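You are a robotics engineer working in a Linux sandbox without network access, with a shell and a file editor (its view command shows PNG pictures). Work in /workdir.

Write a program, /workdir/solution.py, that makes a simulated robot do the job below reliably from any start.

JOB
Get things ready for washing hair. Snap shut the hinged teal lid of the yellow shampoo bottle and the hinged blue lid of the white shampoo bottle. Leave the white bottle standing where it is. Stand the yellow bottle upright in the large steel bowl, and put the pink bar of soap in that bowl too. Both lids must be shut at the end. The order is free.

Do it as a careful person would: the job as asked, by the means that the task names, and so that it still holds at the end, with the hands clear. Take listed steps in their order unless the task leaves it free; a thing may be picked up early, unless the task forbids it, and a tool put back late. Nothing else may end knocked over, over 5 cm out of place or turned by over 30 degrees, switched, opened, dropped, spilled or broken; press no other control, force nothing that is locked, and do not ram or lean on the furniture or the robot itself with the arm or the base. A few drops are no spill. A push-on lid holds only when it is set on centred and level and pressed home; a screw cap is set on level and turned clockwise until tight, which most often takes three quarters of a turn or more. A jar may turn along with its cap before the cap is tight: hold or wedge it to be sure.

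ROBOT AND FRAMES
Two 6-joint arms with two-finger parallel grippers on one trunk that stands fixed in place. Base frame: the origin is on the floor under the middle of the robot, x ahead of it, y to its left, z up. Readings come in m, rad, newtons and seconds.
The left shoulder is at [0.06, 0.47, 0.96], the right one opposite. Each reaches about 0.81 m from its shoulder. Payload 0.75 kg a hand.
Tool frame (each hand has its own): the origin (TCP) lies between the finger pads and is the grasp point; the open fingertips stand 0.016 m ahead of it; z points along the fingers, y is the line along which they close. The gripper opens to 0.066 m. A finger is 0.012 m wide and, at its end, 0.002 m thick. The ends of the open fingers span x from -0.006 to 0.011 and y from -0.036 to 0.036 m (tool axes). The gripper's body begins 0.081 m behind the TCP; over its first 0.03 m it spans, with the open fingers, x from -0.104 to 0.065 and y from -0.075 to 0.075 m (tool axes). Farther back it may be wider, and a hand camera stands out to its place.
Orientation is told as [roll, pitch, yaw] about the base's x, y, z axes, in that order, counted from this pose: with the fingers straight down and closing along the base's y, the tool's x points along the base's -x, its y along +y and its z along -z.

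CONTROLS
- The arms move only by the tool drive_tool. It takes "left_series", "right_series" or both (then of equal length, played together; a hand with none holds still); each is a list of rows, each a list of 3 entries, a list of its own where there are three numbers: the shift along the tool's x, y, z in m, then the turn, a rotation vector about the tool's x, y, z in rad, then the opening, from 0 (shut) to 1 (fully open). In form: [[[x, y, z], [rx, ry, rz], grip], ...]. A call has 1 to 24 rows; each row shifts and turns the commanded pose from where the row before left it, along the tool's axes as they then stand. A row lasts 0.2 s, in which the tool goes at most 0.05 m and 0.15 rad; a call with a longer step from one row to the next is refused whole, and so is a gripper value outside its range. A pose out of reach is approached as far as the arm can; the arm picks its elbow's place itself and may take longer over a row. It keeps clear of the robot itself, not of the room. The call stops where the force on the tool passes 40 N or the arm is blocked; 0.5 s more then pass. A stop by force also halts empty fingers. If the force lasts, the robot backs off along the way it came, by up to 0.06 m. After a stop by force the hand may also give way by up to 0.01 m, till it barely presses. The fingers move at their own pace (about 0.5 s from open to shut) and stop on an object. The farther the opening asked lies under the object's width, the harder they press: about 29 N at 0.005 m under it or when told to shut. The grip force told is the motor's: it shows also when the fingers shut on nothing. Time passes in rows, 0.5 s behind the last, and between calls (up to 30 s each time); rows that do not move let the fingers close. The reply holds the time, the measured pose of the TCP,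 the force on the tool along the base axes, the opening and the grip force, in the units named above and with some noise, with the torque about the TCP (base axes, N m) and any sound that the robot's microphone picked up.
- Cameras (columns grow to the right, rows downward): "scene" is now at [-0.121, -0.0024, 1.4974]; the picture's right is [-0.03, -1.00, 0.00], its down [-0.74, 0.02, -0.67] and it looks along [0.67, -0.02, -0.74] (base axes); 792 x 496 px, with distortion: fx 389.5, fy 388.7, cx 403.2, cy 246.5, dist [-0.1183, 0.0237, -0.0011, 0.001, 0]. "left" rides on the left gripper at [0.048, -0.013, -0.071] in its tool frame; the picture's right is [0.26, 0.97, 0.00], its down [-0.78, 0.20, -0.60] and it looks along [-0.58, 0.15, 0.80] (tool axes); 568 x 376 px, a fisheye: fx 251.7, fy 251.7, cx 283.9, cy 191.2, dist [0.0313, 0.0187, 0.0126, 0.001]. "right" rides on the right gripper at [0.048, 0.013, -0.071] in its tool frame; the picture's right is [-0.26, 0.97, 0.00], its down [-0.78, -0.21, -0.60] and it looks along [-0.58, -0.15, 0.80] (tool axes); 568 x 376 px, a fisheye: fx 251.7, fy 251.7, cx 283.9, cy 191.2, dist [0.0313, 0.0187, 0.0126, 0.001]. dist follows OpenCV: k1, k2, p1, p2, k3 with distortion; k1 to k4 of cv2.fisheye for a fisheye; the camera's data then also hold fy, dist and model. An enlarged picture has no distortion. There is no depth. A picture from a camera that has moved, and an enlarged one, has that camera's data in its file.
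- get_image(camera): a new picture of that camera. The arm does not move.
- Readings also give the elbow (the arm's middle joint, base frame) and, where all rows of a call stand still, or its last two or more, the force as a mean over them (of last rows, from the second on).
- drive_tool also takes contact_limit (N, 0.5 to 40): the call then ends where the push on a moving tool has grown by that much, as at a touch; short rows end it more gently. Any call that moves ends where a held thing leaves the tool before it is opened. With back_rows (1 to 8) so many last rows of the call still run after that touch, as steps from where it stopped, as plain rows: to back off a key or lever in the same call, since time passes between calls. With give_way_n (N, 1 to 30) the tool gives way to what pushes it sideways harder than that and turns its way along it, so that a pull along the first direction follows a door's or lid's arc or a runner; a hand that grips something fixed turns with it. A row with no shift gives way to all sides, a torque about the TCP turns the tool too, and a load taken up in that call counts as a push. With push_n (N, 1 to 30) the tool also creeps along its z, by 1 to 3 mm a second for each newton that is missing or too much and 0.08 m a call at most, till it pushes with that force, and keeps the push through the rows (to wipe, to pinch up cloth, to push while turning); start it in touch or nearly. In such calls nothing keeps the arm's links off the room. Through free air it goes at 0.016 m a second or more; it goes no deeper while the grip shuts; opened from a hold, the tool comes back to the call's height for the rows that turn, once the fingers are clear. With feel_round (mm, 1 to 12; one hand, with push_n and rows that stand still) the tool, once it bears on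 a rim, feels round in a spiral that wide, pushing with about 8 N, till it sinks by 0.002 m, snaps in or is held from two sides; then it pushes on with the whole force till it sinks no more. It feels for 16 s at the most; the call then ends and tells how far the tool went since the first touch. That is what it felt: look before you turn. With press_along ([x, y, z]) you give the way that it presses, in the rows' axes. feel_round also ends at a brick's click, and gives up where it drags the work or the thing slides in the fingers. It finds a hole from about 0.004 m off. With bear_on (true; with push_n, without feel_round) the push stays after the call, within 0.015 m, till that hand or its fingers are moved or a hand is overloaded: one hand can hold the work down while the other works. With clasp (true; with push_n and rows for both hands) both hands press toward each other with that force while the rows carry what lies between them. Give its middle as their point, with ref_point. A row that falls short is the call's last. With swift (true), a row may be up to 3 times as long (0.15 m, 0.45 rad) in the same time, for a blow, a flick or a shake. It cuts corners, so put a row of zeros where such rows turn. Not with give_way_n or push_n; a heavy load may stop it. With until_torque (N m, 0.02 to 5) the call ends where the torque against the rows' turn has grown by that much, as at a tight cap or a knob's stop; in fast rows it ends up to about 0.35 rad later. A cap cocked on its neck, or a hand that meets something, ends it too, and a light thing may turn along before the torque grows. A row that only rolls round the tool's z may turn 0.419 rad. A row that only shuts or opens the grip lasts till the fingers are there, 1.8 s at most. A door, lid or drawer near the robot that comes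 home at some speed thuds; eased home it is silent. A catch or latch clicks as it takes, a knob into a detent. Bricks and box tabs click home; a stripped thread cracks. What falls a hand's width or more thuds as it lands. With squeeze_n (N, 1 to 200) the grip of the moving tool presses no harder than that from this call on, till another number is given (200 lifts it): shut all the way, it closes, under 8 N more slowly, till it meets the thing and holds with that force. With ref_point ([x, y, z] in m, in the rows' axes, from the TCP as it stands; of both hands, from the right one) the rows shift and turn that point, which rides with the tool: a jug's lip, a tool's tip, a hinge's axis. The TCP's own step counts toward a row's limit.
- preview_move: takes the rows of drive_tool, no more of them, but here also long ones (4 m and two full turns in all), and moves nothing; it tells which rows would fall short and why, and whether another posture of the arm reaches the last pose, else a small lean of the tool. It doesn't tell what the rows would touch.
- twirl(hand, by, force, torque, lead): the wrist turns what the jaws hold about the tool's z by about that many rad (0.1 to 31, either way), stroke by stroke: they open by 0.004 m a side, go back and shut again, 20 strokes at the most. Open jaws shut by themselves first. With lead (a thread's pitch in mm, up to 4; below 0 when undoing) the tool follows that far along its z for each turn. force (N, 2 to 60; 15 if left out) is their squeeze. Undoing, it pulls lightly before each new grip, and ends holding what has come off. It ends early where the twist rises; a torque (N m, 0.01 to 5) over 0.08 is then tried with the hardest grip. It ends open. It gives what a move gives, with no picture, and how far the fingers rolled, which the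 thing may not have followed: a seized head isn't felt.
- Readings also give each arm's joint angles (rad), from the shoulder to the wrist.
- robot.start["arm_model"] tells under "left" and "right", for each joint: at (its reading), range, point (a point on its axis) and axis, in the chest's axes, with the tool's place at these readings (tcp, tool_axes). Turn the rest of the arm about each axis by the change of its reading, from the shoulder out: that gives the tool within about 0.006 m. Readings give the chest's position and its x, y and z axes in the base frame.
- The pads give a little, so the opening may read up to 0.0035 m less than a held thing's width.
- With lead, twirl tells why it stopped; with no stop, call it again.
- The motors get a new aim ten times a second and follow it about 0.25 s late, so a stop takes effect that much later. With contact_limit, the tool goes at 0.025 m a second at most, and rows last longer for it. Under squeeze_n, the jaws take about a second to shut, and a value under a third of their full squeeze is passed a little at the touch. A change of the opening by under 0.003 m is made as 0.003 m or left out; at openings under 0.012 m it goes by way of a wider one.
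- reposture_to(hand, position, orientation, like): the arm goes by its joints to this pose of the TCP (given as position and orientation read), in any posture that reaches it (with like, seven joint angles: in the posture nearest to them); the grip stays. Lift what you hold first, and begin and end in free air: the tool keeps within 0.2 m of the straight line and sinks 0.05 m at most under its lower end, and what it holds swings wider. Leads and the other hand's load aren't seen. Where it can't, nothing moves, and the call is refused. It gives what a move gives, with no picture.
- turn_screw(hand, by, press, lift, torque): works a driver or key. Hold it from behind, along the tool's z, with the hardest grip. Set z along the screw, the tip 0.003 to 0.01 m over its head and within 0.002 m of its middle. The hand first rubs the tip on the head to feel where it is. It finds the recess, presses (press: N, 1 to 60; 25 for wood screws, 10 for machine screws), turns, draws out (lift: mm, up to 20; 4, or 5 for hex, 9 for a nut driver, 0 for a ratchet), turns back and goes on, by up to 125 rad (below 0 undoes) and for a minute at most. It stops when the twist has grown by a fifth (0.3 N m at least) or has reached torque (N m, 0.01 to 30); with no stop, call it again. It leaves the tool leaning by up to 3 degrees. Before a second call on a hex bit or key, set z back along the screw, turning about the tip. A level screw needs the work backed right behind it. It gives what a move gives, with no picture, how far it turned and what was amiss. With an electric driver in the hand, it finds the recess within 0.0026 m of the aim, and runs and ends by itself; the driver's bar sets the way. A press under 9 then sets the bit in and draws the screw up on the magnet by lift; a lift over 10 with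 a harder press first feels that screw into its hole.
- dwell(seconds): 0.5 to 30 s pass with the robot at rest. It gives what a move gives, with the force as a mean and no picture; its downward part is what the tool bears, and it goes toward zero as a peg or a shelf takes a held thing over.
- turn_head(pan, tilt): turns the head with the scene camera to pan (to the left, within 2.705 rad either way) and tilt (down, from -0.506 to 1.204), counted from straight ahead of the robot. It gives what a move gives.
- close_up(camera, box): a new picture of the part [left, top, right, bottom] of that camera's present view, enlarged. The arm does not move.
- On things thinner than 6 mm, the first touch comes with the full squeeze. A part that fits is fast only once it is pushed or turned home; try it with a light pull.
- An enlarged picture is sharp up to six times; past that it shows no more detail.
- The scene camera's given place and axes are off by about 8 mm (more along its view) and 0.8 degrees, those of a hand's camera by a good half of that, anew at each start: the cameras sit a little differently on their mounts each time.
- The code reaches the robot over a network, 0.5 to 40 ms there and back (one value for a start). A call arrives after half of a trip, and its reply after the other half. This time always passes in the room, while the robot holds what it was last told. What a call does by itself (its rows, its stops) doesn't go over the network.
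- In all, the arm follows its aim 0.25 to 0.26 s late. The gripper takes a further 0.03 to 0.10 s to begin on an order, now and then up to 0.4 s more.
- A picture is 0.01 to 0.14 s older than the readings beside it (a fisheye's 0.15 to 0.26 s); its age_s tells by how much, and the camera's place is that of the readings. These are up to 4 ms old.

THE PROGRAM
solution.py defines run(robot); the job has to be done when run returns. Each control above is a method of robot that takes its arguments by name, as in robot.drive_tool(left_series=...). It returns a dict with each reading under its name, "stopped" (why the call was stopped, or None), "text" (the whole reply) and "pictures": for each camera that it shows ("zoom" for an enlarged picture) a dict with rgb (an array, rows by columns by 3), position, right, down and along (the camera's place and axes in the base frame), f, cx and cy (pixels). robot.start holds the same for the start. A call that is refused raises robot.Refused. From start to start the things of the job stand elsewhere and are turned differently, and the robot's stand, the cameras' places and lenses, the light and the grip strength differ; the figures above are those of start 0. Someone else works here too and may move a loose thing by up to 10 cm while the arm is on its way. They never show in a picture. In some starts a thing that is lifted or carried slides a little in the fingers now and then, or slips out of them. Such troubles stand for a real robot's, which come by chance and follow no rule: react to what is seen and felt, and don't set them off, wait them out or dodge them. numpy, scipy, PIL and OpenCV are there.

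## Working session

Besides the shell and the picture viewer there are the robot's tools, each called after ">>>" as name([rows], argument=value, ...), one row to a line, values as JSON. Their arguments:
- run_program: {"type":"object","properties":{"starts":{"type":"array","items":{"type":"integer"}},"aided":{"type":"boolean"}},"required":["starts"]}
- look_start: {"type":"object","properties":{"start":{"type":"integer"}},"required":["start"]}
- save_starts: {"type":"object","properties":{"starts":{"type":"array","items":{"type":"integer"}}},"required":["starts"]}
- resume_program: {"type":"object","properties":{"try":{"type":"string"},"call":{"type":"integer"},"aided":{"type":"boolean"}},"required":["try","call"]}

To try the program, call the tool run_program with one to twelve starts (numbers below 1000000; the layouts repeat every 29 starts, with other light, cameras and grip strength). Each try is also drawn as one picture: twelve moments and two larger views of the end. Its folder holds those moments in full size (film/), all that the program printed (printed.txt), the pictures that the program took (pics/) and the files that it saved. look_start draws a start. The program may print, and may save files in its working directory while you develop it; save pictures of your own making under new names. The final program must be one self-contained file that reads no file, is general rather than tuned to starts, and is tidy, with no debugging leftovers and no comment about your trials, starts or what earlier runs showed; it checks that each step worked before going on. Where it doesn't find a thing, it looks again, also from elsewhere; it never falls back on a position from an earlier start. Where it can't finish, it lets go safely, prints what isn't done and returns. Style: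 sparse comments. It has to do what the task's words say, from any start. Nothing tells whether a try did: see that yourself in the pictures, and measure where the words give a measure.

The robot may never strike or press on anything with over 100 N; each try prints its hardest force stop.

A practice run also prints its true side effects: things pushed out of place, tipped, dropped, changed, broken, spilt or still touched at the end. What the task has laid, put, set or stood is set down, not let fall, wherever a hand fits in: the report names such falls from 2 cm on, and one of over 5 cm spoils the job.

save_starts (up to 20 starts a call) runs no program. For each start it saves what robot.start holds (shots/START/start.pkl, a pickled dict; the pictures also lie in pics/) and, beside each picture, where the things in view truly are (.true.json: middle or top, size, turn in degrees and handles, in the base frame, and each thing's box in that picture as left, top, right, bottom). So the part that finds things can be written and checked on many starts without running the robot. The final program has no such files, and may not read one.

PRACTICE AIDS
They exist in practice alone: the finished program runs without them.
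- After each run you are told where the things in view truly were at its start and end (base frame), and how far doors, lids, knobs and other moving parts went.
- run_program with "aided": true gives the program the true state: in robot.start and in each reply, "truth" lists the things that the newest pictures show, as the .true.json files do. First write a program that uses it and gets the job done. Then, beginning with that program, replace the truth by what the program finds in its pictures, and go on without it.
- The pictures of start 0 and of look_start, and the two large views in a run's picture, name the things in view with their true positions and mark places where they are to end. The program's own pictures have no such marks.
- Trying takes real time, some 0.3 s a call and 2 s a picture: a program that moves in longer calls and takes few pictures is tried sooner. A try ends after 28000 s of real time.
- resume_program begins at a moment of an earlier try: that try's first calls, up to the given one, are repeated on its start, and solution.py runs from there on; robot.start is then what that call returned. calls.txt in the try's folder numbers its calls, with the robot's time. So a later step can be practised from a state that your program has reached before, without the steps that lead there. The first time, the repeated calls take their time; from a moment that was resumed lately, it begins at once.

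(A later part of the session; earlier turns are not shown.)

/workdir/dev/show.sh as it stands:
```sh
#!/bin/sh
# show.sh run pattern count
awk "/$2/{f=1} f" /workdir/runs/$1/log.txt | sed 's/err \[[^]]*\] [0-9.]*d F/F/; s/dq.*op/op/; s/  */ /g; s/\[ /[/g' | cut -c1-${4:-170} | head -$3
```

>>> run_program(starts=[300,301,302,303,304,305,306,307,308,309,310,311], aided=true)

```text
start 300: the program ran to its end; ended at 173 s after 131 calls; force stops 0; side effects: none; picture: runs/055_start300/film.png
truly, at the start (base frame, m): shampoo bottle flip lid middle [0.502, -0.29, 1.066], turned to 100.0 degrees (shut 0.0, open 150.0); junior shampoo bottle flip lid middle [0.519, 0.214, 1.064], turned to 110.0 degrees (shut 0.0, open 150.0); junior shampoo bottle middle [0.549, 0.223, 0.947], turned 106.0 degrees; steel mixing bowl middle [0.474, -0.059, 0.912], turned 79.0 degrees; bar of soap middle [0.435, 0.21, 0.865], turned 139.0 degrees; shampoo bottle middle [0.53, -0.29, 0.947], turned 90.0 degrees
truly, at the end (base frame, m): shampoo bottle flip lid middle [0.53, -0.29, 1.05], turned to -0.0 degrees (shut 0.0, open 150.0); junior shampoo bottle flip lid middle [0.456, -0.071, 1.054], turned to -0.0 degrees (shut 0.0, open 150.0); junior shampoo bottle middle [0.455, -0.071, 0.951], turned 128.0 degrees; steel mixing bowl middle [0.475, -0.06, 0.912], turned 79.0 degrees; bar of soap middle [0.502, -0.047, 0.869], turned 114.0 degrees
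truly, parts that move: shampoo bottle flip lid turns from 0 (shut) to 150 (open) degrees: 100 at the start, -0 to 100 on the way, -0 at the end; junior shampoo bottle flip lid turns from 0 (shut) to 150 (open) degrees: 110 at the start, -0 to 110 on the way, -0 at the end; right table drawer slides from 0 (shut) to 320 (open) mm: 0 at the start, 0 to 0 on the way, 0 at the end; left bulb wall of the blue bottle slides from 0 (shut) to 4 (open) mm: -0 at the start, -0 to -0 on the way, -0 at the end; right bulb wall of the blue bottle slides from 0 (shut) to 4 (open) mm: -0 at the start, -0 to -0 on the way, -0 at the end; left table drawer slides from 0 (shut) to 320 (open) mm: 0 at the start, 0 to 0 on the way, 0 at the end
Done.

start 301: the program ran to its end; ended at 163 s after 124 calls; force stops 0; side effects: none; picture: runs/055_start301/film.png
truly, at the start (base frame, m): shampoo bottle flip lid middle [0.452, -0.29, 1.066], turned to 100.0 degrees (shut 0.0, open 150.0); junior shampoo bottle flip lid middle [0.494, 0.289, 1.064], turned to 110.0 degrees (shut 0.0, open 150.0); junior shampoo bottle middle [0.515, 0.312, 0.947], turned 138.0 degrees; steel mixing bowl middle [0.465, -0.07, 0.912], turned 93.0 degrees; bar of soap middle [0.355, 0.167, 0.865], turned 151.0 degrees; shampoo bottle middle [0.48, -0.29, 0.947], turned 90.0 degrees
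truly, at the end (base frame, m): shampoo bottle flip lid middle [0.481, -0.29, 1.05], turned to -0.0 degrees (shut 0.0, open 150.0); junior shampoo bottle flip lid middle [0.489, -0.044, 1.054], turned to -0.0 degrees (shut 0.0, open 150.0); junior shampoo bottle middle [0.489, -0.044, 0.951], turned 134.0 degrees; steel mixing bowl middle [0.465, -0.07, 0.912], turned 92.0 degrees; bar of soap middle [0.463, -0.09, 0.869], turned 142.0 degrees; shampoo bottle middle [0.48, -0.29, 0.947], turned 90.0 degrees
truly, parts that move: shampoo bottle flip lid turns from 0 (shut) to 150 (open) degrees: 100 at the start, -0 to 100 on the way, -0 at the end; junior shampoo bottle flip lid turns from 0 (shut) to 150 (open) degrees: 110 at the start, -0 to 110 on the way, -0 at the end; right table drawer slides from 0 (shut) to 320 (open) mm: 0 at the start, 0 to 0 on the way, 0 at the end; right bulb wall of the blue bottle slides from 0 (shut) to 4 (open) mm: -0 at the start, -0 to -0 on the way, -0 at the end; left bulb wall of the blue bottle slides from 0 (shut) to 4 (open) mm: -0 at the start, -0 to -0 on the way, -0 at the end; left table drawer slides from 0 (shut) to 320 (open) mm: 0 at the start, 0 to 0 on the way, 0 at the end; left bulb wall of the serum bottle slides from 0 (shut) to 4 (open) mm: -0 at the start, -0 to -0 on the way, -0 at the end; right bulb wall of the serum bottle slides from 0 (shut) to 4 (open) mm: -0 at the start, -0 to -0 on the way, -0 at the end
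Done.

start 302: the program ran to its end; ended at 161 s after 121 calls; force stops 0; side effects: none; picture: runs/055_start302/film.png
truly, at the start (base frame, m): shampoo bottle flip lid middle [0.502, -0.24, 1.066], turned to 100.0 degrees (shut 0.0, open 150.0); junior shampoo bottle flip lid middle [0.55, 0.326, 1.064], turned to 110.0 degrees (shut 0.0, open 150.0); junior shampoo bottle middle [0.519, 0.324, 0.947], turned -87.0 degrees; steel mixing bowl middle [0.456, -0.056, 0.912], turned 180.0 degrees; bar of soap middle [0.525, 0.178, 0.865], turned 102.0 degrees; shampoo bottle middle [0.53, -0.24, 0.947], turned 90.0 degrees
truly, at the end (base frame, m): shampoo bottle flip lid middle [0.53, -0.24, 1.05], turned to 0.0 degrees (shut 0.0, open 150.0); junior shampoo bottle flip lid middle [0.44, -0.073, 1.054], turned to -0.0 degrees (shut 0.0, open 150.0); junior shampoo bottle middle [0.44, -0.072, 0.951], turned -64.0 degrees; steel mixing bowl middle [0.456, -0.056, 0.912], turned 180.0 degrees; bar of soap middle [0.479, -0.037, 0.869], turned 130.0 degrees
truly, parts that move: shampoo bottle flip lid turns from 0 (shut) to 150 (open) degrees: 100 at the start, 0 to 100 on the way, 0 at the end; junior shampoo bottle flip lid turns from 0 (shut) to 150 (open) degrees: 110 at the start, -0 to 110 on the way, -0 at the end; right table drawer slides from 0 (shut) to 320 (open) mm: 0 at the start, 0 to 0 on the way, 0 at the end; right bulb wall of the blue bottle slides from 0 (shut) to 4 (open) mm: -0 at the start, -0 to -0 on the way, -0 at the end; left bulb wall of the blue bottle slides from 0 (shut) to 4 (open) mm: -0 at the start, -0 to -0 on the way, -0 at the end; left table drawer slides from 0 (shut) to 320 (open)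 mm: 0 at the start, 0 to 0 on the way, 0 at the end; left bulb wall of the serum bottle slides from 0 (shut) to 4 (open) mm: -0 at the start, -0 to -0 on the way, -0 at the end; right bulb wall of the serum bottle slides from 0 (shut) to 4 (open) mm: -0 at the start, -0 to -0 on the way, -0 at the end
Done.

start 303: the program ran to its end; ended at 193 s after 141 calls; force stops 0; side effects: none; picture: runs/055_start303/film.png
truly, at the start (base frame, m): shampoo bottle flip lid middle [0.552, -0.29, 1.066], turned to 100.0 degrees (shut 0.0, open 150.0); junior shampoo bottle flip lid middle [0.546, 0.279, 1.064], turned to 110.0 degrees (shut 0.0, open 150.0); junior shampoo bottle middle [0.577, 0.287, 0.947], turned 104.0 degrees; steel mixing bowl middle [0.511, -0.101, 0.912], turned -86.0 degrees; bar of soap middle [0.463, 0.213, 0.865], turned -130.0 degrees; shampoo bottle middle [0.58, -0.29, 0.947], turned 90.0 degrees
truly, at the end (base frame, m): shampoo bottle flip lid middle [0.58, -0.29, 1.05], turned to -0.0 degrees (shut 0.0, open 150.0); junior shampoo bottle flip lid middle [0.5, -0.082, 1.054], turned to -0.0 degrees (shut 0.0, open 150.0); junior shampoo bottle middle [0.5, -0.081, 0.951], turned 42.0 degrees; steel mixing bowl middle [0.511, -0.101, 0.912], turned -86.0 degrees; bar of soap middle [0.533, -0.121, 0.869], turned 47.0 degrees
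truly, parts that move: shampoo bottle flip lid turns from 0 (shut) to 150 (open) degrees: 100 at the start, -0 to 100 on the way, -0 at the end; junior shampoo bottle flip lid turns from 0 (shut) to 150 (open) degrees: 110 at the start, -0 to 110 on the way, -0 at the end; right table drawer slides from 0 (shut) to 320 (open) mm: 0 at the start, 0 to 0 on the way, 0 at the end; left bulb wall of the blue bottle slides from 0 (shut) to 4 (open) mm: -0 at the start, -0 to -0 on the way, -0 at the end; right bulb wall of the blue bottle slides from 0 (shut) to 4 (open) mm: -0 at the start, -0 to -0 on the way, -0 at the end; left table drawer slides from 0 (shut) to 320 (open) mm: 0 at the start, 0 to 0 on the way, 0 at the end; left bulb wall of the serum bottle slides from 0 (shut) to 4 (open) mm: -0 at the start, -0 to -0 on the way, -0 at the end; right bulb wall of the serum bottle slides from 0 (shut) to 4 (open) mm: -0 at the start, -0 to -0 on the way, -0 at the end
Done.

start 304: the program ran to its end; ended at 162 s after 124 calls; force stops 0; side effects: none; picture: runs/055_start304/film.png
truly, at the start (base frame, m): shampoo bottle flip lid middle [0.502, -0.24, 1.066], turned to 100.0 degrees (shut 0.0, open 150.0); junior shampoo bottle flip lid middle [0.535, 0.398, 1.064], turned to 110.0 degrees (shut 0.0, open 150.0); junior shampoo bottle middle [0.557, 0.375, 0.947], turned 44.0 degrees; steel mixing bowl middle [0.52, 0.0, 0.912], turned -90.0 degrees; bar of soap middle [0.531, 0.23, 0.865], turned -166.0 degrees; shampoo bottle middle [0.53, -0.24, 0.947], turned 90.0 degrees
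truly, at the end (base frame, m): shampoo bottle flip lid middle [0.53, -0.24, 1.05], turned to -0.0 degrees (shut 0.0, open 150.0); junior shampoo bottle flip lid middle [0.5, -0.011, 1.054], turned to -0.0 degrees (shut 0.0, open 150.0); junior shampoo bottle middle [0.5, -0.011, 0.951], turned -46.0 degrees; steel mixing bowl middle [0.52, 0.0, 0.912], turned -90.0 degrees; bar of soap middle [0.544, 0.016, 0.869], turned 122.0 degrees
truly, parts that move: shampoo bottle flip lid turns from 0 (shut) to 150 (open) degrees: 100 at the start, 0 to 100 on the way, -0 at the end; junior shampoo bottle flip lid turns from 0 (shut) to 150 (open) degrees: 110 at the start, -0 to 110 on the way, -0 at the end; right table drawer slides from 0 (shut) to 320 (open) mm: 0 at the start, 0 to 0 on the way, 0 at the end; left bulb wall of the blue bottle slides from 0 (shut) to 4 (open) mm: -0 at the start, -0 to -0 on the way, -0 at the end; left table drawer slides from 0 (shut) to 320 (open) mm: 0 at the start, 0 to 0 on the way, 0 at the end; left bulb wall of the serum bottle slides from 0 (shut) to 4 (open) mm: -0 at the start, -0 to -0 on the way, -0 at the end; right bulb wall of the serum bottle slides from 0 (shut) to 4 (open) mm: -0 at the start, -0 to -0 on the way, -0 at the end; right bulb wall of the blue bottle slides from 0 (shut) to 4 (open) mm: -0 at the start, -0 to -0 on the way, -0 at the end
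Done.

start 305: the program ran to its end; ended at 166 s after 126 calls; force stops 0; side effects: none; picture: runs/055_start305/film.png
truly, at the start (base frame, m): shampoo bottle flip lid middle [0.502, -0.24, 1.066], turned to 100.0 degrees (shut 0.0, open 150.0); junior shampoo bottle flip lid middle [0.55, 0.17, 1.064], turned to 110.0 degrees (shut 0.0, open 150.0); junior shampoo bottle middle [0.575, 0.189, 0.947], turned 128.0 degrees; steel mixing bowl middle [0.52, 0.0, 0.912], turned -90.0 degrees; bar of soap middle [0.434, 0.206, 0.865], turned -119.0 degrees; shampoo bottle middle [0.53, -0.24, 0.947], turned 90.0 degrees
truly, at the end (base frame, m): shampoo bottle flip lid middle [0.53, -0.24, 1.05], turned to -0.0 degrees (shut 0.0, open 150.0); junior shampoo bottle flip lid middle [0.529, 0.022, 1.054], turned to -0.0 degrees (shut 0.0, open 150.0); junior shampoo bottle middle [0.529, 0.022, 0.951], turned 129.0 degrees; steel mixing bowl middle [0.52, 0.0, 0.912], turned -90.0 degrees; bar of soap middle [0.5, -0.021, 0.869], turned -43.0 degrees
truly, parts that move: shampoo bottle flip lid turns from 0 (shut) to 150 (open) degrees: 100 at the start, -0 to 100 on the way, -0 at the end; junior shampoo bottle flip lid turns from 0 (shut) to 150 (open) degrees: 110 at the start, -0 to 110 on the way, -0 at the end; right table drawer slides from 0 (shut) to 320 (open) mm: 0 at the start, 0 to 0 on the way, 0 at the end; right bulb wall of the blue bottle slides from 0 (shut) to 4 (open) mm: -0 at the start, -0 to -0 on the way, -0 at the end; left bulb wall of the blue bottle slides from 0 (shut) to 4 (open) mm: -0 at the start, -0 to -0 on the way, -0 at the end; left table drawer slides from 0 (shut) to 320 (open) mm: 0 at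 the start, 0 to 0 on the way, 0 at the end
Done.

start 306: the program ran to its end; ended at 160 s after 127 calls; force stops 0; side effects: none; picture: runs/055_start306/film.png
truly, at the start (base frame, m): shampoo bottle flip lid middle [0.452, -0.29, 1.066], turned to 100.0 degrees (shut 0.0, open 150.0); junior shampoo bottle flip lid middle [0.518, 0.294, 1.064], turned to 110.0 degrees (shut 0.0, open 150.0); junior shampoo bottle middle [0.548, 0.286, 0.947], turned 74.0 degrees; steel mixing bowl middle [0.42, -0.079, 0.912], turned -176.0 degrees; bar of soap middle [0.349, 0.168, 0.865], turned -110.0 degrees; shampoo bottle middle [0.48, -0.29, 0.947], turned 90.0 degrees
truly, at the end (base frame, m): shampoo bottle flip lid middle [0.48, -0.29, 1.05], turned to -0.0 degrees (shut 0.0, open 150.0); junior shampoo bottle flip lid middle [0.409, -0.092, 1.054], turned to -0.0 degrees (shut 0.0, open 150.0); junior shampoo bottle middle [0.408, -0.092, 0.951], turned 117.0 degrees; steel mixing bowl middle [0.424, -0.077, 0.912], turned -174.0 degrees; bar of soap middle [0.451, -0.065, 0.869], turned -66.0 degrees; shampoo bottle middle [0.48, -0.29, 0.947], turned 90.0 degrees
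truly, parts that move: shampoo bottle flip lid turns from 0 (shut) to 150 (open) degrees: 100 at the start, -0 to 100 on the way, -0 at the end; junior shampoo bottle flip lid turns from 0 (shut) to 150 (open) degrees: 110 at the start, -0 to 110 on the way, -0 at the end; right table drawer slides from 0 (shut) to 320 (open) mm: 0 at the start, 0 to 0 on the way, 0 at the end; left bulb wall of the blue bottle slides from 0 (shut) to 4 (open) mm: -0 at the start, -0 to -0 on the way, -0 at the end; right bulb wall of the blue bottle slides from 0 (shut) to 4 (open) mm: -0 at the start, -0 to -0 on the way, -0 at the end; left table drawer slides from 0 (shut) to 320 (open) mm: 0 at the start, 0 to 0 on the way, 0 at the end; left bulb wall of the serum bottle slides from 0 (shut) to 4 (open) mm: -0 at the start, -0 to -0 on the way, -0 at the end
Done.

start 307: the program ran to its end; ended at 174 s after 135 calls; force stops 0; side effects: none; picture: runs/055_start307/film.png
truly, at the start (base frame, m): shampoo bottle flip lid middle [0.552, -0.19, 1.066], turned to 100.0 degrees (shut 0.0, open 150.0); junior shampoo bottle flip lid middle [0.544, 0.215, 1.064], turned to 110.0 degrees (shut 0.0, open 150.0); junior shampoo bottle middle [0.573, 0.228, 0.947], turned 114.0 degrees; steel mixing bowl middle [0.534, 0.034, 0.912], turned -176.0 degrees; bar of soap middle [0.454, 0.273, 0.865], turned 135.0 degrees
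truly, at the end (base frame, m): shampoo bottle flip lid middle [0.58, -0.19, 1.05], turned to -0.0 degrees (shut 0.0, open 150.0); junior shampoo bottle flip lid middle [0.519, 0.018, 1.054], turned to -0.0 degrees (shut 0.0, open 150.0); junior shampoo bottle middle [0.519, 0.017, 0.951], turned 138.0 degrees; steel mixing bowl middle [0.534, 0.034, 0.912], turned -176.0 degrees; bar of soap middle [0.557, 0.051, 0.869], turned 131.0 degrees
truly, parts that move: shampoo bottle flip lid turns from 0 (shut) to 150 (open) degrees: 100 at the start, -0 to 100 on the way, -0 at the end; junior shampoo bottle flip lid turns from 0 (shut) to 150 (open) degrees: 110 at the start, -0 to 110 on the way, -0 at the end; right table drawer slides from 0 (shut) to 320 (open) mm: 0 at the start, 0 to 0 on the way, 0 at the end; left bulb wall of the blue bottle slides from 0 (shut) to 4 (open) mm: -0 at the start, -0 to -0 on the way, -0 at the end; right bulb wall of the blue bottle slides from 0 (shut) to 4 (open) mm: -0 at the start, -0 to -0 on the way, -0 at the end; left table drawer slides from 0 (shut) to 320 (open) mm: 0 at the start, 0 to 0 on the way, 0 at the end
Trouble: the soap is not where it was
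Done.

start 308: the program ran to its end; ended at 273 s after 229 calls; force stops 0; side effects: none; picture: runs/055_start308/film.png
truly, at the start (base frame, m): shampoo bottle flip lid middle [0.602, -0.24, 1.066], turned to 100.0 degrees (shut 0.0, open 150.0); junior shampoo bottle flip lid middle [0.631, 0.308, 1.064], turned to 110.0 degrees (shut 0.0, open 150.0); junior shampoo bottle middle [0.634, 0.277, 0.947], turned 5.0 degrees; steel mixing bowl middle [0.602, -0.018, 0.912], turned 3.0 degrees; bar of soap middle [0.487, 0.325, 0.865], turned -114.0 degrees
truly, at the end (base frame, m): shampoo bottle flip lid middle [0.63, -0.24, 1.05], turned to -0.0 degrees (shut 0.0, open 150.0); junior shampoo bottle flip lid middle [0.595, -0.027, 1.054], turned to -0.0 degrees (shut 0.0, open 150.0); junior shampoo bottle middle [0.595, -0.027, 0.951], turned 48.0 degrees; steel mixing bowl middle [0.613, -0.041, 0.912], turned 22.0 degrees; bar of soap middle [0.639, -0.056, 0.869], turned -121.0 degrees
truly, parts that move: shampoo bottle flip lid turns from 0 (shut) to 150 (open) degrees: 100 at the start, -0 to 100 on the way, -0 at the end; junior shampoo bottle flip lid turns from 0 (shut) to 150 (open) degrees: 110 at the start, 0 to 110 on the way, -0 at the end; right table drawer slides from 0 (shut) to 320 (open) mm: 0 at the start, 0 to 0 on the way, 0 at the end; left table drawer slides from 0 (shut) to 320 (open) mm: 0 at the start, 0 to 0 on the way, 0 at the end; left bulb wall of the serum bottle slides from 0 (shut) to 4 (open) mm: -0 at the start, -0 to -0 on the way, -0 at the end; right bulb wall of the blue bottle slides from 0 (shut) to 4 (open) mm: -0 at the start, -0 to -0 on the way, -0 at the end; left bulb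 wall of the blue bottle slides from 0 (shut) to 4 (open) mm: -0 at the start, -0 to -0 on the way, -0 at the end
Trouble: the left arm did not get there: it fell short
Trouble: the left arm did not get there: it fell short
Trouble: the yellow bottle slid down in the fingers
Trouble: the bowl is not where it was
Trouble: there is no safe way to stand the yellow bottle in the bowl
Trouble: there is no safe way to stand the yellow bottle in the bowl
Trouble: there is no safe way to stand the yellow bottle in the bowl
Trouble: there is no safe way to stand the yellow bottle in the bowl
Trouble: there is no safe way to stand the yellow bottle in the bowl
Done.

start 309: the program ran to its end; ended at 195 s after 149 calls; force stops 0; side effects: none; picture: runs/055_start309/film.png
truly, at the start (base frame, m): shampoo bottle flip lid middle [0.552, -0.19, 1.066], turned to 100.0 degrees (shut 0.0, open 150.0); junior shampoo bottle flip lid middle [0.501, 0.271, 1.064], turned to 110.0 degrees (shut 0.0, open 150.0); junior shampoo bottle middle [0.529, 0.285, 0.947], turned 116.0 degrees; steel mixing bowl middle [0.536, 0.058, 0.912], turned -177.0 degrees; bar of soap middle [0.433, 0.309, 0.865], turned 114.0 degrees
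truly, at the end (base frame, m): shampoo bottle flip lid middle [0.58, -0.19, 1.05], turned to -0.0 degrees (shut 0.0, open 150.0); junior shampoo bottle flip lid middle [0.549, 0.075, 1.054], turned to 0.0 degrees (shut 0.0, open 150.0); junior shampoo bottle middle [0.549, 0.075, 0.951], turned 142.0 degrees; steel mixing bowl middle [0.535, 0.057, 0.912], turned -178.0 degrees; bar of soap middle [0.518, 0.033, 0.869], turned 145.0 degrees
truly, parts that move: shampoo bottle flip lid turns from 0 (shut) to 150 (open) degrees: 100 at the start, -0 to 100 on the way, -0 at the end; junior shampoo bottle flip lid turns from 0 (shut) to 150 (open) degrees: 110 at the start, -0 to 110 on the way, 0 at the end; right table drawer slides from 0 (shut) to 320 (open) mm: 0 at the start, 0 to 0 on the way, 0 at the end; left bulb wall of the blue bottle slides from 0 (shut) to 4 (open) mm: -0 at the start, -0 to -0 on the way, -0 at the end; right bulb wall of the blue bottle slides from 0 (shut) to 4 (open) mm: -0 at the start, -0 to -0 on the way, -0 at the end; left table drawer slides from 0 (shut) to 320 (open) mm: 0 at the start, 0 to 0 on the way, 0 at the end
Trouble: the soap is not where it was
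Done.

start 310: the program ran to its end; ended at 258 s after 184 calls; force stops 0; side effects: none; picture: runs/055_start310/film.png
truly, at the start (base frame, m): shampoo bottle flip lid middle [0.402, -0.34, 1.066], turned to 100.0 degrees (shut 0.0, open 150.0); junior shampoo bottle flip lid middle [0.433, 0.262, 1.064], turned to 110.0 degrees (shut 0.0, open 150.0); junior shampoo bottle middle [0.402, 0.265, 0.947], turned -95.0 degrees; steel mixing bowl middle [0.357, -0.122, 0.912], turned -86.0 degrees; bar of soap middle [0.334, 0.144, 0.865], turned -100.0 degrees; shampoo bottle middle [0.43, -0.34, 0.947], turned 90.0 degrees; left bulb wall of the serum bottle middle [0.591, 0.613, 0.948], slid to -0.0 (shut 0.0, open 0.004); funnel middle [0.614, -0.154, 0.963], turned -100.0 degrees; bottle cap middle [0.625, 0.34, 0.94], turned -72.0 degrees; dropper middle [0.59, 0.615, 0.898], turned -70.0 degrees; bottle cap middle [0.645, 0.515, 0.925], turned -65.0 degrees; hair oil bottle middle [0.59, 0.615, 0.889], turned -70.0 degrees
truly, at the end (base frame, m): shampoo bottle flip lid middle [0.43, -0.34, 1.05], turned to -0.0 degrees (shut 0.0, open 150.0); junior shampoo bottle flip lid middle [0.331, -0.132, 1.054], turned to -0.0 degrees (shut 0.0, open 150.0); junior shampoo bottle middle [0.331, -0.132, 0.951], turned -57.0 degrees; steel mixing bowl middle [0.357, -0.122, 0.912], turned -86.0 degrees; bar of soap middle [0.382, -0.12, 0.869], turned 111.0 degrees; shampoo bottle middle [0.43, -0.34, 0.947], turned 90.0 degrees; left bulb wall of the serum bottle middle [0.591, 0.613, 0.948], slid to -0.0 (shut 0.0, open 0.004)
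truly, parts that move: shampoo bottle flip lid turns from 0 (shut) to 150 (open) degrees: 100 at the start, -0 to 100 on the way, -0 at the end; junior shampoo bottle flip lid turns from 0 (shut) to 150 (open) degrees: 110 at the start, -0 to 110 on the way, -0 at the end; left bulb wall of the serum bottle slides from 0 (shut) to 4 (open) mm: -0 at the start, -0 to -0 on the way, -0 at the end; right table drawer slides from 0 (shut) to 320 (open) mm: 0 at the start, 0 to 0 on the way, 0 at the end; right bulb wall of the blue bottle slides from 0 (shut) to 4 (open) mm: -0 at the start, -0 to -0 on the way, -0 at the end; left bulb wall of the blue bottle slides from 0 (shut) to 4 (open) mm: -0 at the start, -0 to -0 on the way, -0 at the end; left table drawer slides from 0 (shut) to 320 (open) mm: 0 at the start, 0 to 0 on the way, 0 at the end; right bulb wall of the serum bottle slides from 0 (shut) to 4 (open) mm: -0 at the start, -0 to -0 on the way, -0 at the end
Trouble: the yellow bottle is not where it was
Trouble: the yellow bottle is not where it was
Trouble: the left arm did not get there: stopped in row 8 (left hand): the held thing left the tool; the commanded pose is now the measured one
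Trouble: the left arm did not get there: stopped in row 4 (left hand): the held thing left the tool; the commanded pose is now the measured one
Done.

start 311: the program ran to its end; ended at 234 s after 190 calls; force stops 0; side effects: none; picture: runs/055_start311/film.png
truly, at the start (base frame, m): shampoo bottle flip lid middle [0.552, -0.29, 1.066], turned to 100.0 degrees (shut 0.0, open 150.0); junior shampoo bottle flip lid middle [0.601, 0.249, 1.064], turned to 110.0 degrees (shut 0.0, open 150.0); junior shampoo bottle middle [0.613, 0.22, 0.947], turned 23.0 degrees; steel mixing bowl middle [0.57, -0.05, 0.912], turned -90.0 degrees; bar of soap middle [0.449, 0.125, 0.865], turned 3.0 degrees
truly, at the end (base frame, m): shampoo bottle flip lid middle [0.581, -0.29, 1.05], turned to -0.0 degrees (shut 0.0, open 150.0); junior shampoo bottle flip lid middle [0.548, -0.028, 1.054], turned to -0.0 degrees (shut 0.0, open 150.0); junior shampoo bottle middle [0.547, -0.028, 0.951], turned 60.0 degrees; steel mixing bowl middle [0.575, -0.048, 0.912], turned -91.0 degrees; bar of soap middle [0.6, -0.065, 0.869], turned -124.0 degrees
truly, parts that move: shampoo bottle flip lid turns from 0 (shut) to 150 (open) degrees: 100 at the start, -0 to 100 on the way, -0 at the end; junior shampoo bottle flip lid turns from 0 (shut) to 150 (open) degrees: 110 at the start, -0 to 110 on the way, -0 at the end; right table drawer slides from 0 (shut) to 320 (open) mm: 0 at the start, 0 to 0 on the way, 0 at the end; left bulb wall of the blue bottle slides from 0 (shut) to 4 (open) mm: -0 at the start, -0 to -0 on the way, -0 at the end; right bulb wall of the blue bottle slides from 0 (shut) to 4 (open) mm: -0 at the start, -0 to -0 on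 the way, -0 at the end; left table drawer slides from 0 (shut) to 320 (open) mm: 0 at the start, 0 to 0 on the way, 0 at the end; left bulb wall of the serum bottle slides from 0 (shut) to 4 (open) mm: -0 at the start, -0 to -0 on the way, -0 at the end
Trouble: the yellow bottle slid down in the fingers
Trouble: the yellow bottle does not come down freely on the floor of the bowl
Done.
```

```bash
cd /workdir; grep -n "TROUBLE" runs/055_start308/log.txt | cut -c1-120; dev/show.sh 055_start308 "> lay_soap" 110 190 | grep -v "white bottle"
```

```text
105:< hand_over TROUBLE the left arm did not get there: it fell short
106:< deliver_soap TROUBLE the left arm did not get there: it fell short
107:< take_soap TROUBLE the left arm did not get there: it fell short
129:< hand_over TROUBLE the left arm did not get there: it fell short
130:< deliver_soap TROUBLE the left arm did not get there: it fell short
178:< lift_bottle TROUBLE the yellow bottle slid down in the fingers
179:< take_bottle TROUBLE the yellow bottle slid down in the fingers
206:< stand_bottle TROUBLE the bowl is not where it was
207:< take_bottle TROUBLE the bowl is not where it was
214:< stand_bottle TROUBLE there is no safe way to stand the yellow bottle in the bowl
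220:< stand_bottle TROUBLE there is no safe way to stand the yellow bottle in the bowl
226:< stand_bottle TROUBLE there is no safe way to stand the yellow bottle in the bowl
232:< stand_bottle TROUBLE there is no safe way to stand the yellow bottle in the bowl
238:< stand_bottle TROUBLE there is no safe way to stand the yellow bottle in the bowl
> lay_soap
 #107 r t=144.2 to [0.595 -0.028 1.05 ] F [-25. -20. -10.] q [0.69 -0. 0.86 0.01] op 0.0525 s[0.605, -0.015, 1.032] y-147 t140
 fit35 soap q=0.87 p [0.609 -0.016 1.029] yaw 32 up [-30.8 -20.5] lid 0 moved [2. -0.3 -3.8] | err [4. -1.1 -3.2] -0.5d lid 0 0.0s
 survey: missing [] score 0.63 shift [-0.003 -0.007 0.003] bowl err [7. 1.] 
 #111 r t=147.4 to [0.622 -0.006 0.933] F [-24. -20. 0.] q [0.68 0. 0.64 -0.01] op 0.0525 s[0.635, 0.005, 0.92] y-147 t141
 #112 r t=148.9 to [0.624 -0.004 0.908] F [2. 2. 8.] q [0.7 0.01 0.59 -0.01] op 0.0525 s[0.637, 0.007, 0.899] y-146 t143 b[0.607, -0.015, 0.913] y4 t0
> release
 #113 grip 1.0 0.0659 0.1 s[0.62, -0.005, 0.869] y-147 t169 b[0.607, -0.015, 0.912] y4 t0
 #114 r t=152.0 to [0.622 -0.006 0.933] F [16. 13. -5.] q [0.68 -0.01 0.64 0.01] op 0.0659 
 fit36 soap q=0.05 p [0.634 0.003 0.896] yaw 31 up [-27. -16.] lid 0 moved [-7. -2.1 0.4] | err [14.1 8.3 26.7] -1.5d lid 0 0.0s
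 #116 r t=154.6 to [0.593 -0.029 1.057] F [2. 3. -8.] q [0.68 0.01 0.87 -0.01] op 0.0659 
> take_stock
 #118 r t=163.7 to [0.25 -0.52 1.2 ] F [0. 2. -4.] q [1.52 0.02 2.07 -0.29] op 0.0659 
 #119 r t=164.8 to [0.25 -0.52 1.2 ] F [-8. 0. -11.] q [1.49 -0.01 2.06 -0.25] op 0.0659 
 fit38 yellow bottle q=0.99 p [0.632 0.276 1.048] yaw -82 up [-0.7 0.1] lid 2 moved [0.7 0.3 1.6] | err [-1.6 -1.2 2.6] 2.4d lid 0.0 0.2s
 fit39 soap q=0.71 p [0.637 0.002 0.868] yaw 25 up [-9.6 -16.6] lid 0 moved [-8.7 -6.3 0.8] | err [17.3 7.2 -1.2] -7.6d lid 0 0.0s
 fit40 soap q=0.84 p [0.628 -0.004 0.868] yaw 35 up [-2.9 -0.2] lid 0 moved [-17.7 -12.8 0.8] | err [8.3 0.6 -1.2] 2.4d lid 0 0.1s
 survey: missing [] score 0.75 shift [-0.003 -0.007 0.003] bowl err [7. 1.] 
> take_bottle
> lift_bottle
> plan_bottle
< plan_bottle 2.2s ((-1.1122449673879777), (1.0995574287564276))
 #125 l t=172.1 to [0.603 0.335 1.078] F [-18. 1. -3.] q [1.34 1.11 1.14 -1.52] op 0.0659 
 fit41 yellow bottle q=0.98 p [0.639 0.284 1.057] yaw -85 up [-4.4 1.2] lid 2 moved [7.2 8.4 9.3] | err [5.6 7.2 12. ] 0.3d lid 0.0 0.0s
 fit42 yellow bottle q=0.98 p [0.639 0.285 1.057] yaw -85 up [-4.4 1.2] lid 2 moved [0.5 0.2 3.2] | err [4.8 7.8 12. ] 0.1d lid 0.0 0.0s
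 #128 l t=173.6 to [0.626 0.308 1.064] F [-20. 2. -4.] q [1.23 1.11 1.1 -1.49] op 0.0659 
 fit43 yellow bottle q=0.83 p [0.637 0.286 1.055] yaw -88 up [-4.4 1.3] lid 2 moved [-0.5 0.7 0.8] | err [3.1 8.8 9.8] -3.0d lid 0.0 0.0s
 #130 l t=174.9 to [0.637 0.285 1.05 ] F [-21. 2. -2.] q [1.21 1.12 1.04 -1.48] op 0.0659 
> grasp yellow bottle
 #131 grip 0.0 0.0393 32.8 ylid -0.0
 #132 l t=177.7 to [0.637 0.284 1.069] F [-3. 0. -4.] q [1.16 1.08 1.06 -1.42] op 0.0391 y[0.634, 0.277, 0.947] y6 t0
 fit44 yellow bottle q=0.94 p [0.636 0.286 1.055] yaw -85 up [-7.5 4.1] lid 3 moved [-0.6 -0.2 -16.8] | err [2.2 8.9 10.2] -0.6d lid -0.0 0.0s
 #134 nudge [637.7 284. 1067.9] [24. -0. 3.] tilt 62.8 y[0.634, 0.278, 0.948] y6 t0 ylid 0.1
 #135 nudge [637.8 283.5 1067.5] [24. 1. 4.] tilt 63.1 y[0.635, 0.277, 0.948] y6 t1 ylid 0.0
> let_go
> release
 #136 grip 1.0 0.0659 0.1 y[0.635, 0.278, 0.947] y6 t0 ylid -0.0
 fit45 yellow bottle q=0.95 p [0.639 0.288 1.055] yaw -85 up [-6.7 4.3] lid 3 moved [2.7 2.3 -0.7] | err [2.9 9.4 9.7] -0.5d lid -0.0 0.1s
 #138 l t=183.5 to [0.611 0.337 1.114] F [-2. -3. -10.] q [1.2 1.08 1.2 -1.42] op 0.0659 
< lift_bottle TROUBLE the yellow bottle slid down in the fingers
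< take_bottle TROUBLE the yellow bottle slid down in the fingers
> take_stock
 #139 l t=187.5 to [0.25 0.52 1.2 ] F [9. 0. 11.] q [1.5 0.01 2.06 -0.26] op 0.0659 
 fit47 yellow bottle q=0.99 p [0.634 0.278 1.047] yaw -82 up [-0.5 0.3] lid 2 moved [-4.5 -9.8 1. ] | err [-0.6 -0.4 2. ] 2.5d lid -0.0 0.1s
 fit48 soap q=0.84 p [0.627 -0.004 0.869] yaw 36 up [-3.5 1.3] lid 0 moved [-1.2 0.2 1.8] | err [7.3 1. -0.2] 2.8d lid 0 0.0s
 fit49 soap q=0.84 p [0.628 -0.004 0.869] yaw 36 up [-2.9 1.5] lid 0 moved [-0.7 0.4 1.7] | err [7.8 1.1 -0.3] 2.5d lid 0 0.1s
 survey: missing [] score 0.75 shift [-0.003 -0.007 0.003] bowl err [7. 1.] 
> take_bottle
> lift_bottle
> plan_bottle
< plan_bottle 2.2s ((-1.1082376002018555), (1.0995574287564276))
 #145 l t=194.7 to [0.605 0.337 1.078] F [-19. 0. -3.] q [1.32 1.11 1.14 -1.52] op 0.0659 
 fit50 yellow bottle q=1.00 p [0.639 0.287 1.058] yaw -84 up [-5.2 2. ] lid 3 moved [4.8 9.2 10.7] | err [4.2 8.8 12.7] -0.2d lid -0.0 0.1s
 fit51 yellow bottle q=0.98 p [0.639 0.287 1.057] yaw -83 up [-4.9 1.8] lid 3 moved [0.6 -0.6 3.3] | err [4. 8.5 12.3] 0.8d lid -0.0 0.0s
 #148 l t=196.3 to [0.627 0.31 1.064] F [-21. 2. -3.] q [1.24 1.12 1.09 -1.49] op 0.0659 
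 fit52 yellow bottle q=0.97 p [0.638 0.287 1.056] yaw -85 up [-5.8 3. ] lid 4 moved [-0.2 0.4 1.8] | err [3. 9.3 10.5] -0.4d lid -0.0 0.0s
 #150 l t=197.5 to [0.638 0.287 1.05 ] F [-21. 3. -3.] q [1.19 1.11 1.05 -1.48] op 0.0659 
> grasp yellow bottle
 #151 grip 0.0 0.0395 32.9 y[0.637, 0.279, 0.947] y6 t0
 #152 l t=200.4 to [0.641 0.287 1.07 ] F [-2. -1. -9.] q [1.16 1.08 1.05 -1.43] op 0.0407 y[0.634, 0.28, 0.947] y6 t0 ylid 0.0
 fit53 yellow bottle q=0.95 p [0.636 0.289 1.071] yaw -89 up [-5.5 2.7] lid 4 moved [0.4 1.4 -0.2] | err [0.7 9.1 26.4] -4.3d lid 0.0 0.0s
 #154 l t=203.0 to [0.614 0.289 1.195] F [-28. 2. -18.] q [0.84 0.93 1.28 -1.07] op 0.0389 y[0.611, 0.283, 1.071] y6 t1 ylid 0.1
> stand_bottle
 #155 l t=206.4 to [0.549 0.06 1.186] F [-22. 19. -18.] q [0.83 0.01 0.86 0.03] op 0.0389 s[0.622, -0.027, 0.869] y-129 t169 y[0.533, 0.067, 1.071] y32 t10 ylid 0.3 b[0.613, -0.041, 0.912] y
 fit54 yellow bottle q=0.86 p [0.546 0.062 1.174] yaw -58 up [-1.1 -2.7] lid 5 moved [-1. 0.9 -16.2] | err [-2.5 3.3 4. ] 0.1d lid 0.3 0.1s
 survey: missing [] score 0.57 shift [-0.003 -0.007 0.002] bowl err [6. 2.] ylid 0.2
< stand_bottle TROUBLE the bowl is not where it was
< take_bottle TROUBLE the bowl is not where it was
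> take_stock
 #159 l t=208.5 to [0.54 0.068 1.202] F [22. -17. 7.] q [0.83 0.01 0.9 0.04] op 0.0389 y[0.523, 0.074, 1.085] y32 t10 ylid 0.0
 fit56 soap q=0.91 p [0.632 -0.026 0.867] yaw 52 up [-0.9 -0.3] lid 0 moved [-0.4 3.1 0.3] | err [9.8 0.8 -1.7] 1.2d lid 0 0.0s
 survey: missing [] score 0.59 shift [-0.003 -0.007 0.002] bowl err [6. 2.] 
> stand_bottle
< stand_bottle TROUBLE there is no safe way to stand the yellow bottle in the bowl
> take_stock
 fit58 soap q=0.91 p [0.632 -0.026 0.867] yaw 52 up [-0.4 -0.1] lid 0 moved [0.2 -0.1 0.3] | err [9.6 0.9 -1.7] 0.7d lid 0 0.0s
 survey: missing [] score 0.59 shift [-0.003 -0.007 0.002] bowl err [5. 2.] 
> stand_bottle
< stand_bottle TROUBLE there is no safe way to stand the yellow bottle in the bowl
> take_stock
 fit60 soap q=0.91 p [0.633 -0.026 0.867] yaw 52 up [0.2 -0.9] lid 0 moved [0.6 -0.1 -0.1] | err [10.6 0.6 -2.1] 0.8d lid 0 0.0s
 survey: missing [] score 0.59 shift [-0.003 -0.007 0.002] bowl err [6. 2.] 
> stand_bottle
< stand_bottle TROUBLE there is no safe way to stand the yellow bottle in the bowl
> take_stock
 fit62 soap q=0.91 p [0.632 -0.026 0.867] yaw 52 up [0.1 -0.6] lid 0 moved [-0.4 -0. 0.3] | err [9.8 0.8 -1.7] 0.7d lid 0 0.0s
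 survey: missing [] score 0.59 shift [-0.003 -0.007 0.002] bowl err [5. 2.] y[0.522, 0.074, 1.085] y32 t10
> stand_bottle
< stand_bottle TROUBLE there is no safe way to stand the yellow bottle in the bowl
> take_stock
 fit64 soap q=0.89 p [0.632 -0.026 0.868] yaw 51 up [1.5 -0.9] lid 0 moved [0.2 0.3 0.6] | err [10.3 0.9 -1.4] 0.1d lid 0 0.0s
 survey: missing [] score 0.59 shift [-0.003 -0.007 0.002] bowl err [6. 2.] 
> stand_bottle
< stand_bottle TROUBLE there is no safe way to stand the yellow bottle in the bowl
> take_stock
 fit66 soap q=0.91 p [0.633 -0.026 0.867] yaw 50 up [3.6 -1.7] lid 0 moved [0.9 0. 0.5] | err [11.3 1. -1.5] -0.6d lid 0 0.0s
 survey: missing [] score 0.59 shift [-0.003 -0.007 0.002] bowl err [6. 2.] y[0.522, 0.074, 1.084] y32 t10
> put_down
 #184 l t=218.3 to [0.614 0.289 1.195] F [-26. 0. -17.] q [0.82 0.95 1.28 -1.07] op 0.0389 y[0.607, 0.294, 1.07] y6 t6 ylid 0.1
 #185 l t=221.4 to [0.641 0.287 1.065] F [-1. 2. 2.] q [1.14 1.09 1.05 -1.44] op 0.0389 y[0.637, 0.291, 0.949] y6 t5
 #186 nudge [645.4 289.1 1068.6] [9. 1. 8.] tilt 63.5 y[0.637, 0.29, 0.949] y7 t5
 #187 nudge [646.1 288.3 1068.6] [12. 0. 10.] tilt 64.0 y[0.637, 0.29, 0.949] y7 t6 ylid -0.0
```

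```bash
cd /workdir; cat dev/e_eyes.py
```

```text
def turned_round(pose):
    return pose._replace(R=pose.R @ rot(np.pi * UP))


def hunches(name, view, pixel):
    """Groups of poses that a patch of a thing's colour may stand for, each with its slack and its handicap."""
    least = view.fisheye * np.array([0, 0, 0.02, 0.1, 0.1, 0, 0])
    if name == "soap":
        p = view.at_height(pixel, TABLE + 0.022)[0] - 0.005 * UP
        guesses = [Pose(p, rot(yaw * UP)) for yaw in np.arange(4) * np.pi / 4]
        yield guesses, np.maximum(least, [0.03, 0.03, 0.004, 0.1, 0.1, 1, 0.01]), 0
        return
    p = view.at_height(pixel, TABLE + BOTTLE_HEIGHT + 0.006)[0] - 0.005 * UP
    guesses = [Pose(p, rot(yaw * UP), lid) for yaw in np.arange(8) * np.pi / 4 for lid in (0.1, 1.8)]
    yield guesses, np.maximum(least, [0.03, 0.03, 0.004, 0.03, 0.015, 1, 0.5]), 0
    bodies = view.blobs("yellow")[:3]
    if name != "yellow bottle" or not bodies:
        return
    # It may lie on the table or lean on the bowl; leaning along the line of sight, it looks much as if it stood.
    for cap_height, body_heights, spread, handicap in ((0.022, [0.022], 0.003, 0.05), (0.16, [0.05, 0.11], 0.02, 0.15)):
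        cap, guesses = view.at_height(pixel, TABLE + cap_height)[0], []
        for (body, _), height in product(bodies, body_heights):
            axis = unit(cap - view.at_height(body, TABLE + height)[0])
            R = rot(np.arccos(axis[2]) * unit(np.cross(UP, axis))) @ rot(bearing(axis) * UP)
            guesses += [Pose(cap, R @ rot(turn * UP), lid) for turn in (0, np.pi) for lid in (0.1, 1.8)]
        yield guesses, np.maximum(least, [0.03, 0.03, spread, 10 * spread, 10 * spread, 0.3, 0.5]), handicap


class Eyes:
    """Finds the things, and keeps their last known poses."""

    def __init__(self, robot, arms):
        self.robot = robot
        self.arms = {arm.side: arm for arm in arms}
        self.things = {}
        self.scene_shift, self.trust = np.zeros(3), 1.0
        self.touched, self.swung, self.snapped = {}, set(), set()
        self.mounts = {side: (np.zeros(3), 0.5) for side in self.arms}
        for side, picture in robot.start["pictures"].items():
            if side in self.arms:
                self.check_mount(self.arms[side], picture)

    def check_mount(self, arm, picture):
        """Learn from the open fingertips where the hand's camera really sits."""
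        if arm.opening > OPENING - 0.001:
            shift, score = View(picture).align(put(FINGER_WIRE, arm.pose), 0.014, signed=True)
            if score > self.mounts[arm.side][1]:
                self.mounts[arm.side] = (-arm.pose.R.T @ shift, score)

    def view(self, camera, box=None):
        reply = self.robot.get_image(camera=camera) if box is None else self.robot.close_up(camera=camera, box=box)
        picture = reply["pictures"][camera if box is None else "zoom"]
        if camera == "scene":
            return View(picture, self.scene_shift, self.things.get("bowl"))
        arm = self.arms[camera]
        if box is None and self.mounts[camera][1] < 0.8:
            self.check_mount(arm, picture)
        return View(picture, arm.pose.R @ self.mounts[camera][0])

    def zoom(self, camera, view, points, margin):
        pixels, margin = view.project(points), margin * view.scale(points.mean(0))
        box = np.r_[np.maximum(pixels.min(0) - margin, 0), np.minimum(pixels.max(0) + margin, view.size - 1)]
        if np.any(box[2:] - box[:2] < 12):
            return view
        return self.view(camera, box.astype(int).tolist())

    def in_bowl(self, name):
        if name not in self.things or "bowl" not in self.things:
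            return False
        return bool(norm((self.things[name].p - self.things["bowl"].p)[:2]) < 0.075)

    def lid_open(self, name):
        return name in LIDDED and (name not in self.snapped or name in self.things and self.things[name].lid > 0.3)

    def lid_guesses(self, name, pose, slack):
        if slack[6] < 0.1:
            return [pose]
        guesses = [pose._replace(lid=lid) for lid in (0.1, 0.9, 1.8)]
        if pose.lid < 0.1 and name not in self.swung:
            # A lid that looked shut has not shown on which side its hinge is.
            guesses.append(turned_round(guesses[-1]))
        return guesses

    def rim_places(self, view):
        """Places where the bowl's rim may be, the likeliest first."""
        if "bowl" in self.things:
            yield self.things["bowl"].p
        sheets = [np.array(list(product(np.arange(0.2, 0.85, 0.006), np.arange(-0.5, 0.5, 0.006), [RIM + dz])))
                  for dz in (-0.012, 0, 0.012)]
        places = np.vstack(sheets)
        scores = np.concatenate([view.edge_scores(ring(0.126), sheet, 1.5, False) for sheet in sheets])
        for _ in range(3):
            best = places[scores.argmax()]
            yield best
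            scores[norm(places - best) < 0.04] = -1

    def find_bowl(self, camera, view):
        """Locate the rim; as its height is known, that also corrects the scene camera."""
        for middle in self.rim_places(view):
            shift, score = view.align(RIM_WIRE + middle, 0.012)
            if score < 0.4:
                continue
            close = self.zoom(camera, view, RIM_WIRE[:, 0] + middle + shift, 0.015)
            finer, score = close.align(RIM_WIRE + middle + shift, 0.008)
            middle = middle + shift + finer
            correction = (RIM - middle[2]) * UP
            if score > 0.42 and norm(correction) < 0.04:
                if camera == "scene":
                    self.scene_shift = self.scene_shift + correction
                    view.position += correction
                return Pose(middle + correction, np.eye(3))
        return None

    def find(self, name, camera, view):
        """Search a view for a thing on the table or in the bowl."""
        known, blobs, fits = self.things.get(name), view.blobs(COLOURS_OF[name][0])[:4], [(None, 0.55)]
        if name == "soap" and self.in_bowl(name):
            # The rim and the bottle may leave no more than a glimpse of it.
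            inside = [(pixel, area) for pixel, area in blobs
                      if norm((view.at_height(pixel, TABLE + 0.022)[0] - self.things["bowl"].p)[:2]) < 0.11]
            if inside:
                blobs, fits = inside, [(known, 0.8)]
        for pixel, area in blobs:
            for guesses, slack, handicap in hunches(name, view, pixel):
                p = guesses[0].p
                if area < (0.016 * view.scale(p)) ** 2 or not (0.15 < p[0] < 0.85 and abs(p[1]) < 0.7):
                    continue
                earlier = []
                if known and norm(known.p - p) < 0.06:
                    earlier = self.lid_guesses(name, shifted(known, (p - known.p) * UP), slack)
                outline = np.vstack([part for colour in COLOURS_OF[name] for part in parts(colour, guesses[0])])
                close = self.zoom(camera, view, outline, 0.045)
                for some in filter(None, (earlier, earlier + guesses)):
                    pose, quality = fit(close, name, some, slack)
                    if quality - handicap > 0.85:
                        return pose
                    fits.append((pose, quality - handicap))
            pose = max(fits, key=lambda found: found[1])[0]
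            if pose:
                return pose
        return None

    def survey(self, names, camera="scene"):
        """Look for things with a camera; returns those that were not found."""
        view, found = self.view(camera), []
        for name in names:
            pose = self.find_bowl(camera, view) if name == "bowl" else self.find(name, camera, view)
            if pose and name == "bowl" and self.in_bowl("soap"):
                self.things["soap"] = shifted(self.things["soap"], pose.p - self.things["bowl"].p)
            if pose and name in self.swung and name in self.things and pose.lid < 0.7:
                pose = turned_round(pose) if pose.R[:, 0] @ self.things[name].R[:, 0] < -0.7 else pose
            if pose:
                self.things[name] = pose
                found.append(name)
        if camera == "scene":
            self.reconcile(found)
        return [name for name in names if name not in found]

    def reconcile(self, found):
        """Correct the scene camera by the places where a hand has just touched things."""
        for name in self.touched.keys() & found:
            error = (self.touched[name].p - self.things[name].p) * [1, 1, 0]
            if norm(error) < 0.05 * self.trust:
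                self.scene_shift = self.scene_shift + self.trust * error
                self.things.update({other: shifted(self.things[other], self.trust * error) for other in found})
                self.trust = 0.5
        self.touched.clear()

    def measure(self, arm, name, expected, slack=None):
        """The pose of a thing near a hand, by that hand's camera."""
        slack = slack or (0.015, 0.015, 0.015, 0.08, 0.08, 0.15, 0.4 if self.lid_open(name) else 0.01)
        pose, quality = fit(self.view(arm.side), name, self.lid_guesses(name, expected, slack), np.array(slack))
        if quality < (0.45 if name in LIDDED else 0.6):
            raise Trouble(f"the {arm.side} hand does not see the {name}")
        if name in LIDDED and not self.lid_open(name) and lean(expected) < FALLEN:
            # From close by, a shut bottle's outline does not tell its heading.
            return pose._replace(R=pose.R @ rot((bearing(expected.R[:, 0]) - bearing(pose.R[:, 0])) * UP))
        return pose

    def sight(self, arm, name):
        """Measure a thing anew. A standing bottle seems to lean as far as the hand is askew; allow for that."""
        last = self.things[name]
        if name not in LIDDED or lean(last) > FALLEN:
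            return self.measure(arm, name, last)
        pose = self.measure(arm, name, level(last))
        return shifted(pose, 0.8 * np.cross(np.cross(pose.R[:, 2], UP), pose.p - arm.pose.p))

    def measure_load(self, arm, sag, turn=0.05):
        """Measure the bottle over the bowl with the scene camera, so that both share its errors."""
        view, expected = self.view("scene"), shifted(compose(arm.pose, arm.held), -sag * UP)
        close = self.zoom("scene", view, surface(arm.holds, expected), 0.04)
        slack = np.array([0.006, 0.006, 0.004, turn, turn, 0.1, 0.01])
        pose, quality = fit(close, arm.holds, [expected], slack, ["yellow"])
        arm.held = compose(inverse(arm.pose), pose if quality > 0.6 else expected)

    def check_bowl(self):
        expected = self.things["bowl"]
        if self.survey(["bowl"]) or norm(self.things["bowl"].p - expected.p) > 0.02:
            raise Trouble("the bowl is not where it was")

    def look(self, arm, name, tolerance):
        """Renew the pose of a thing that a hand is approaching, until two looks agree."""
        first = self.things[name]
        for _ in range(3):
            last = self.things[name]
            pose = self.things[name] = self.sight(arm, name)
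            if norm((pose.p - first.p)[:2]) > tolerance:
                break
            if norm((pose.p - last.p)[:2]) < 0.005:
                return pose
        raise Trouble(f"the {name} is not where it was")
```

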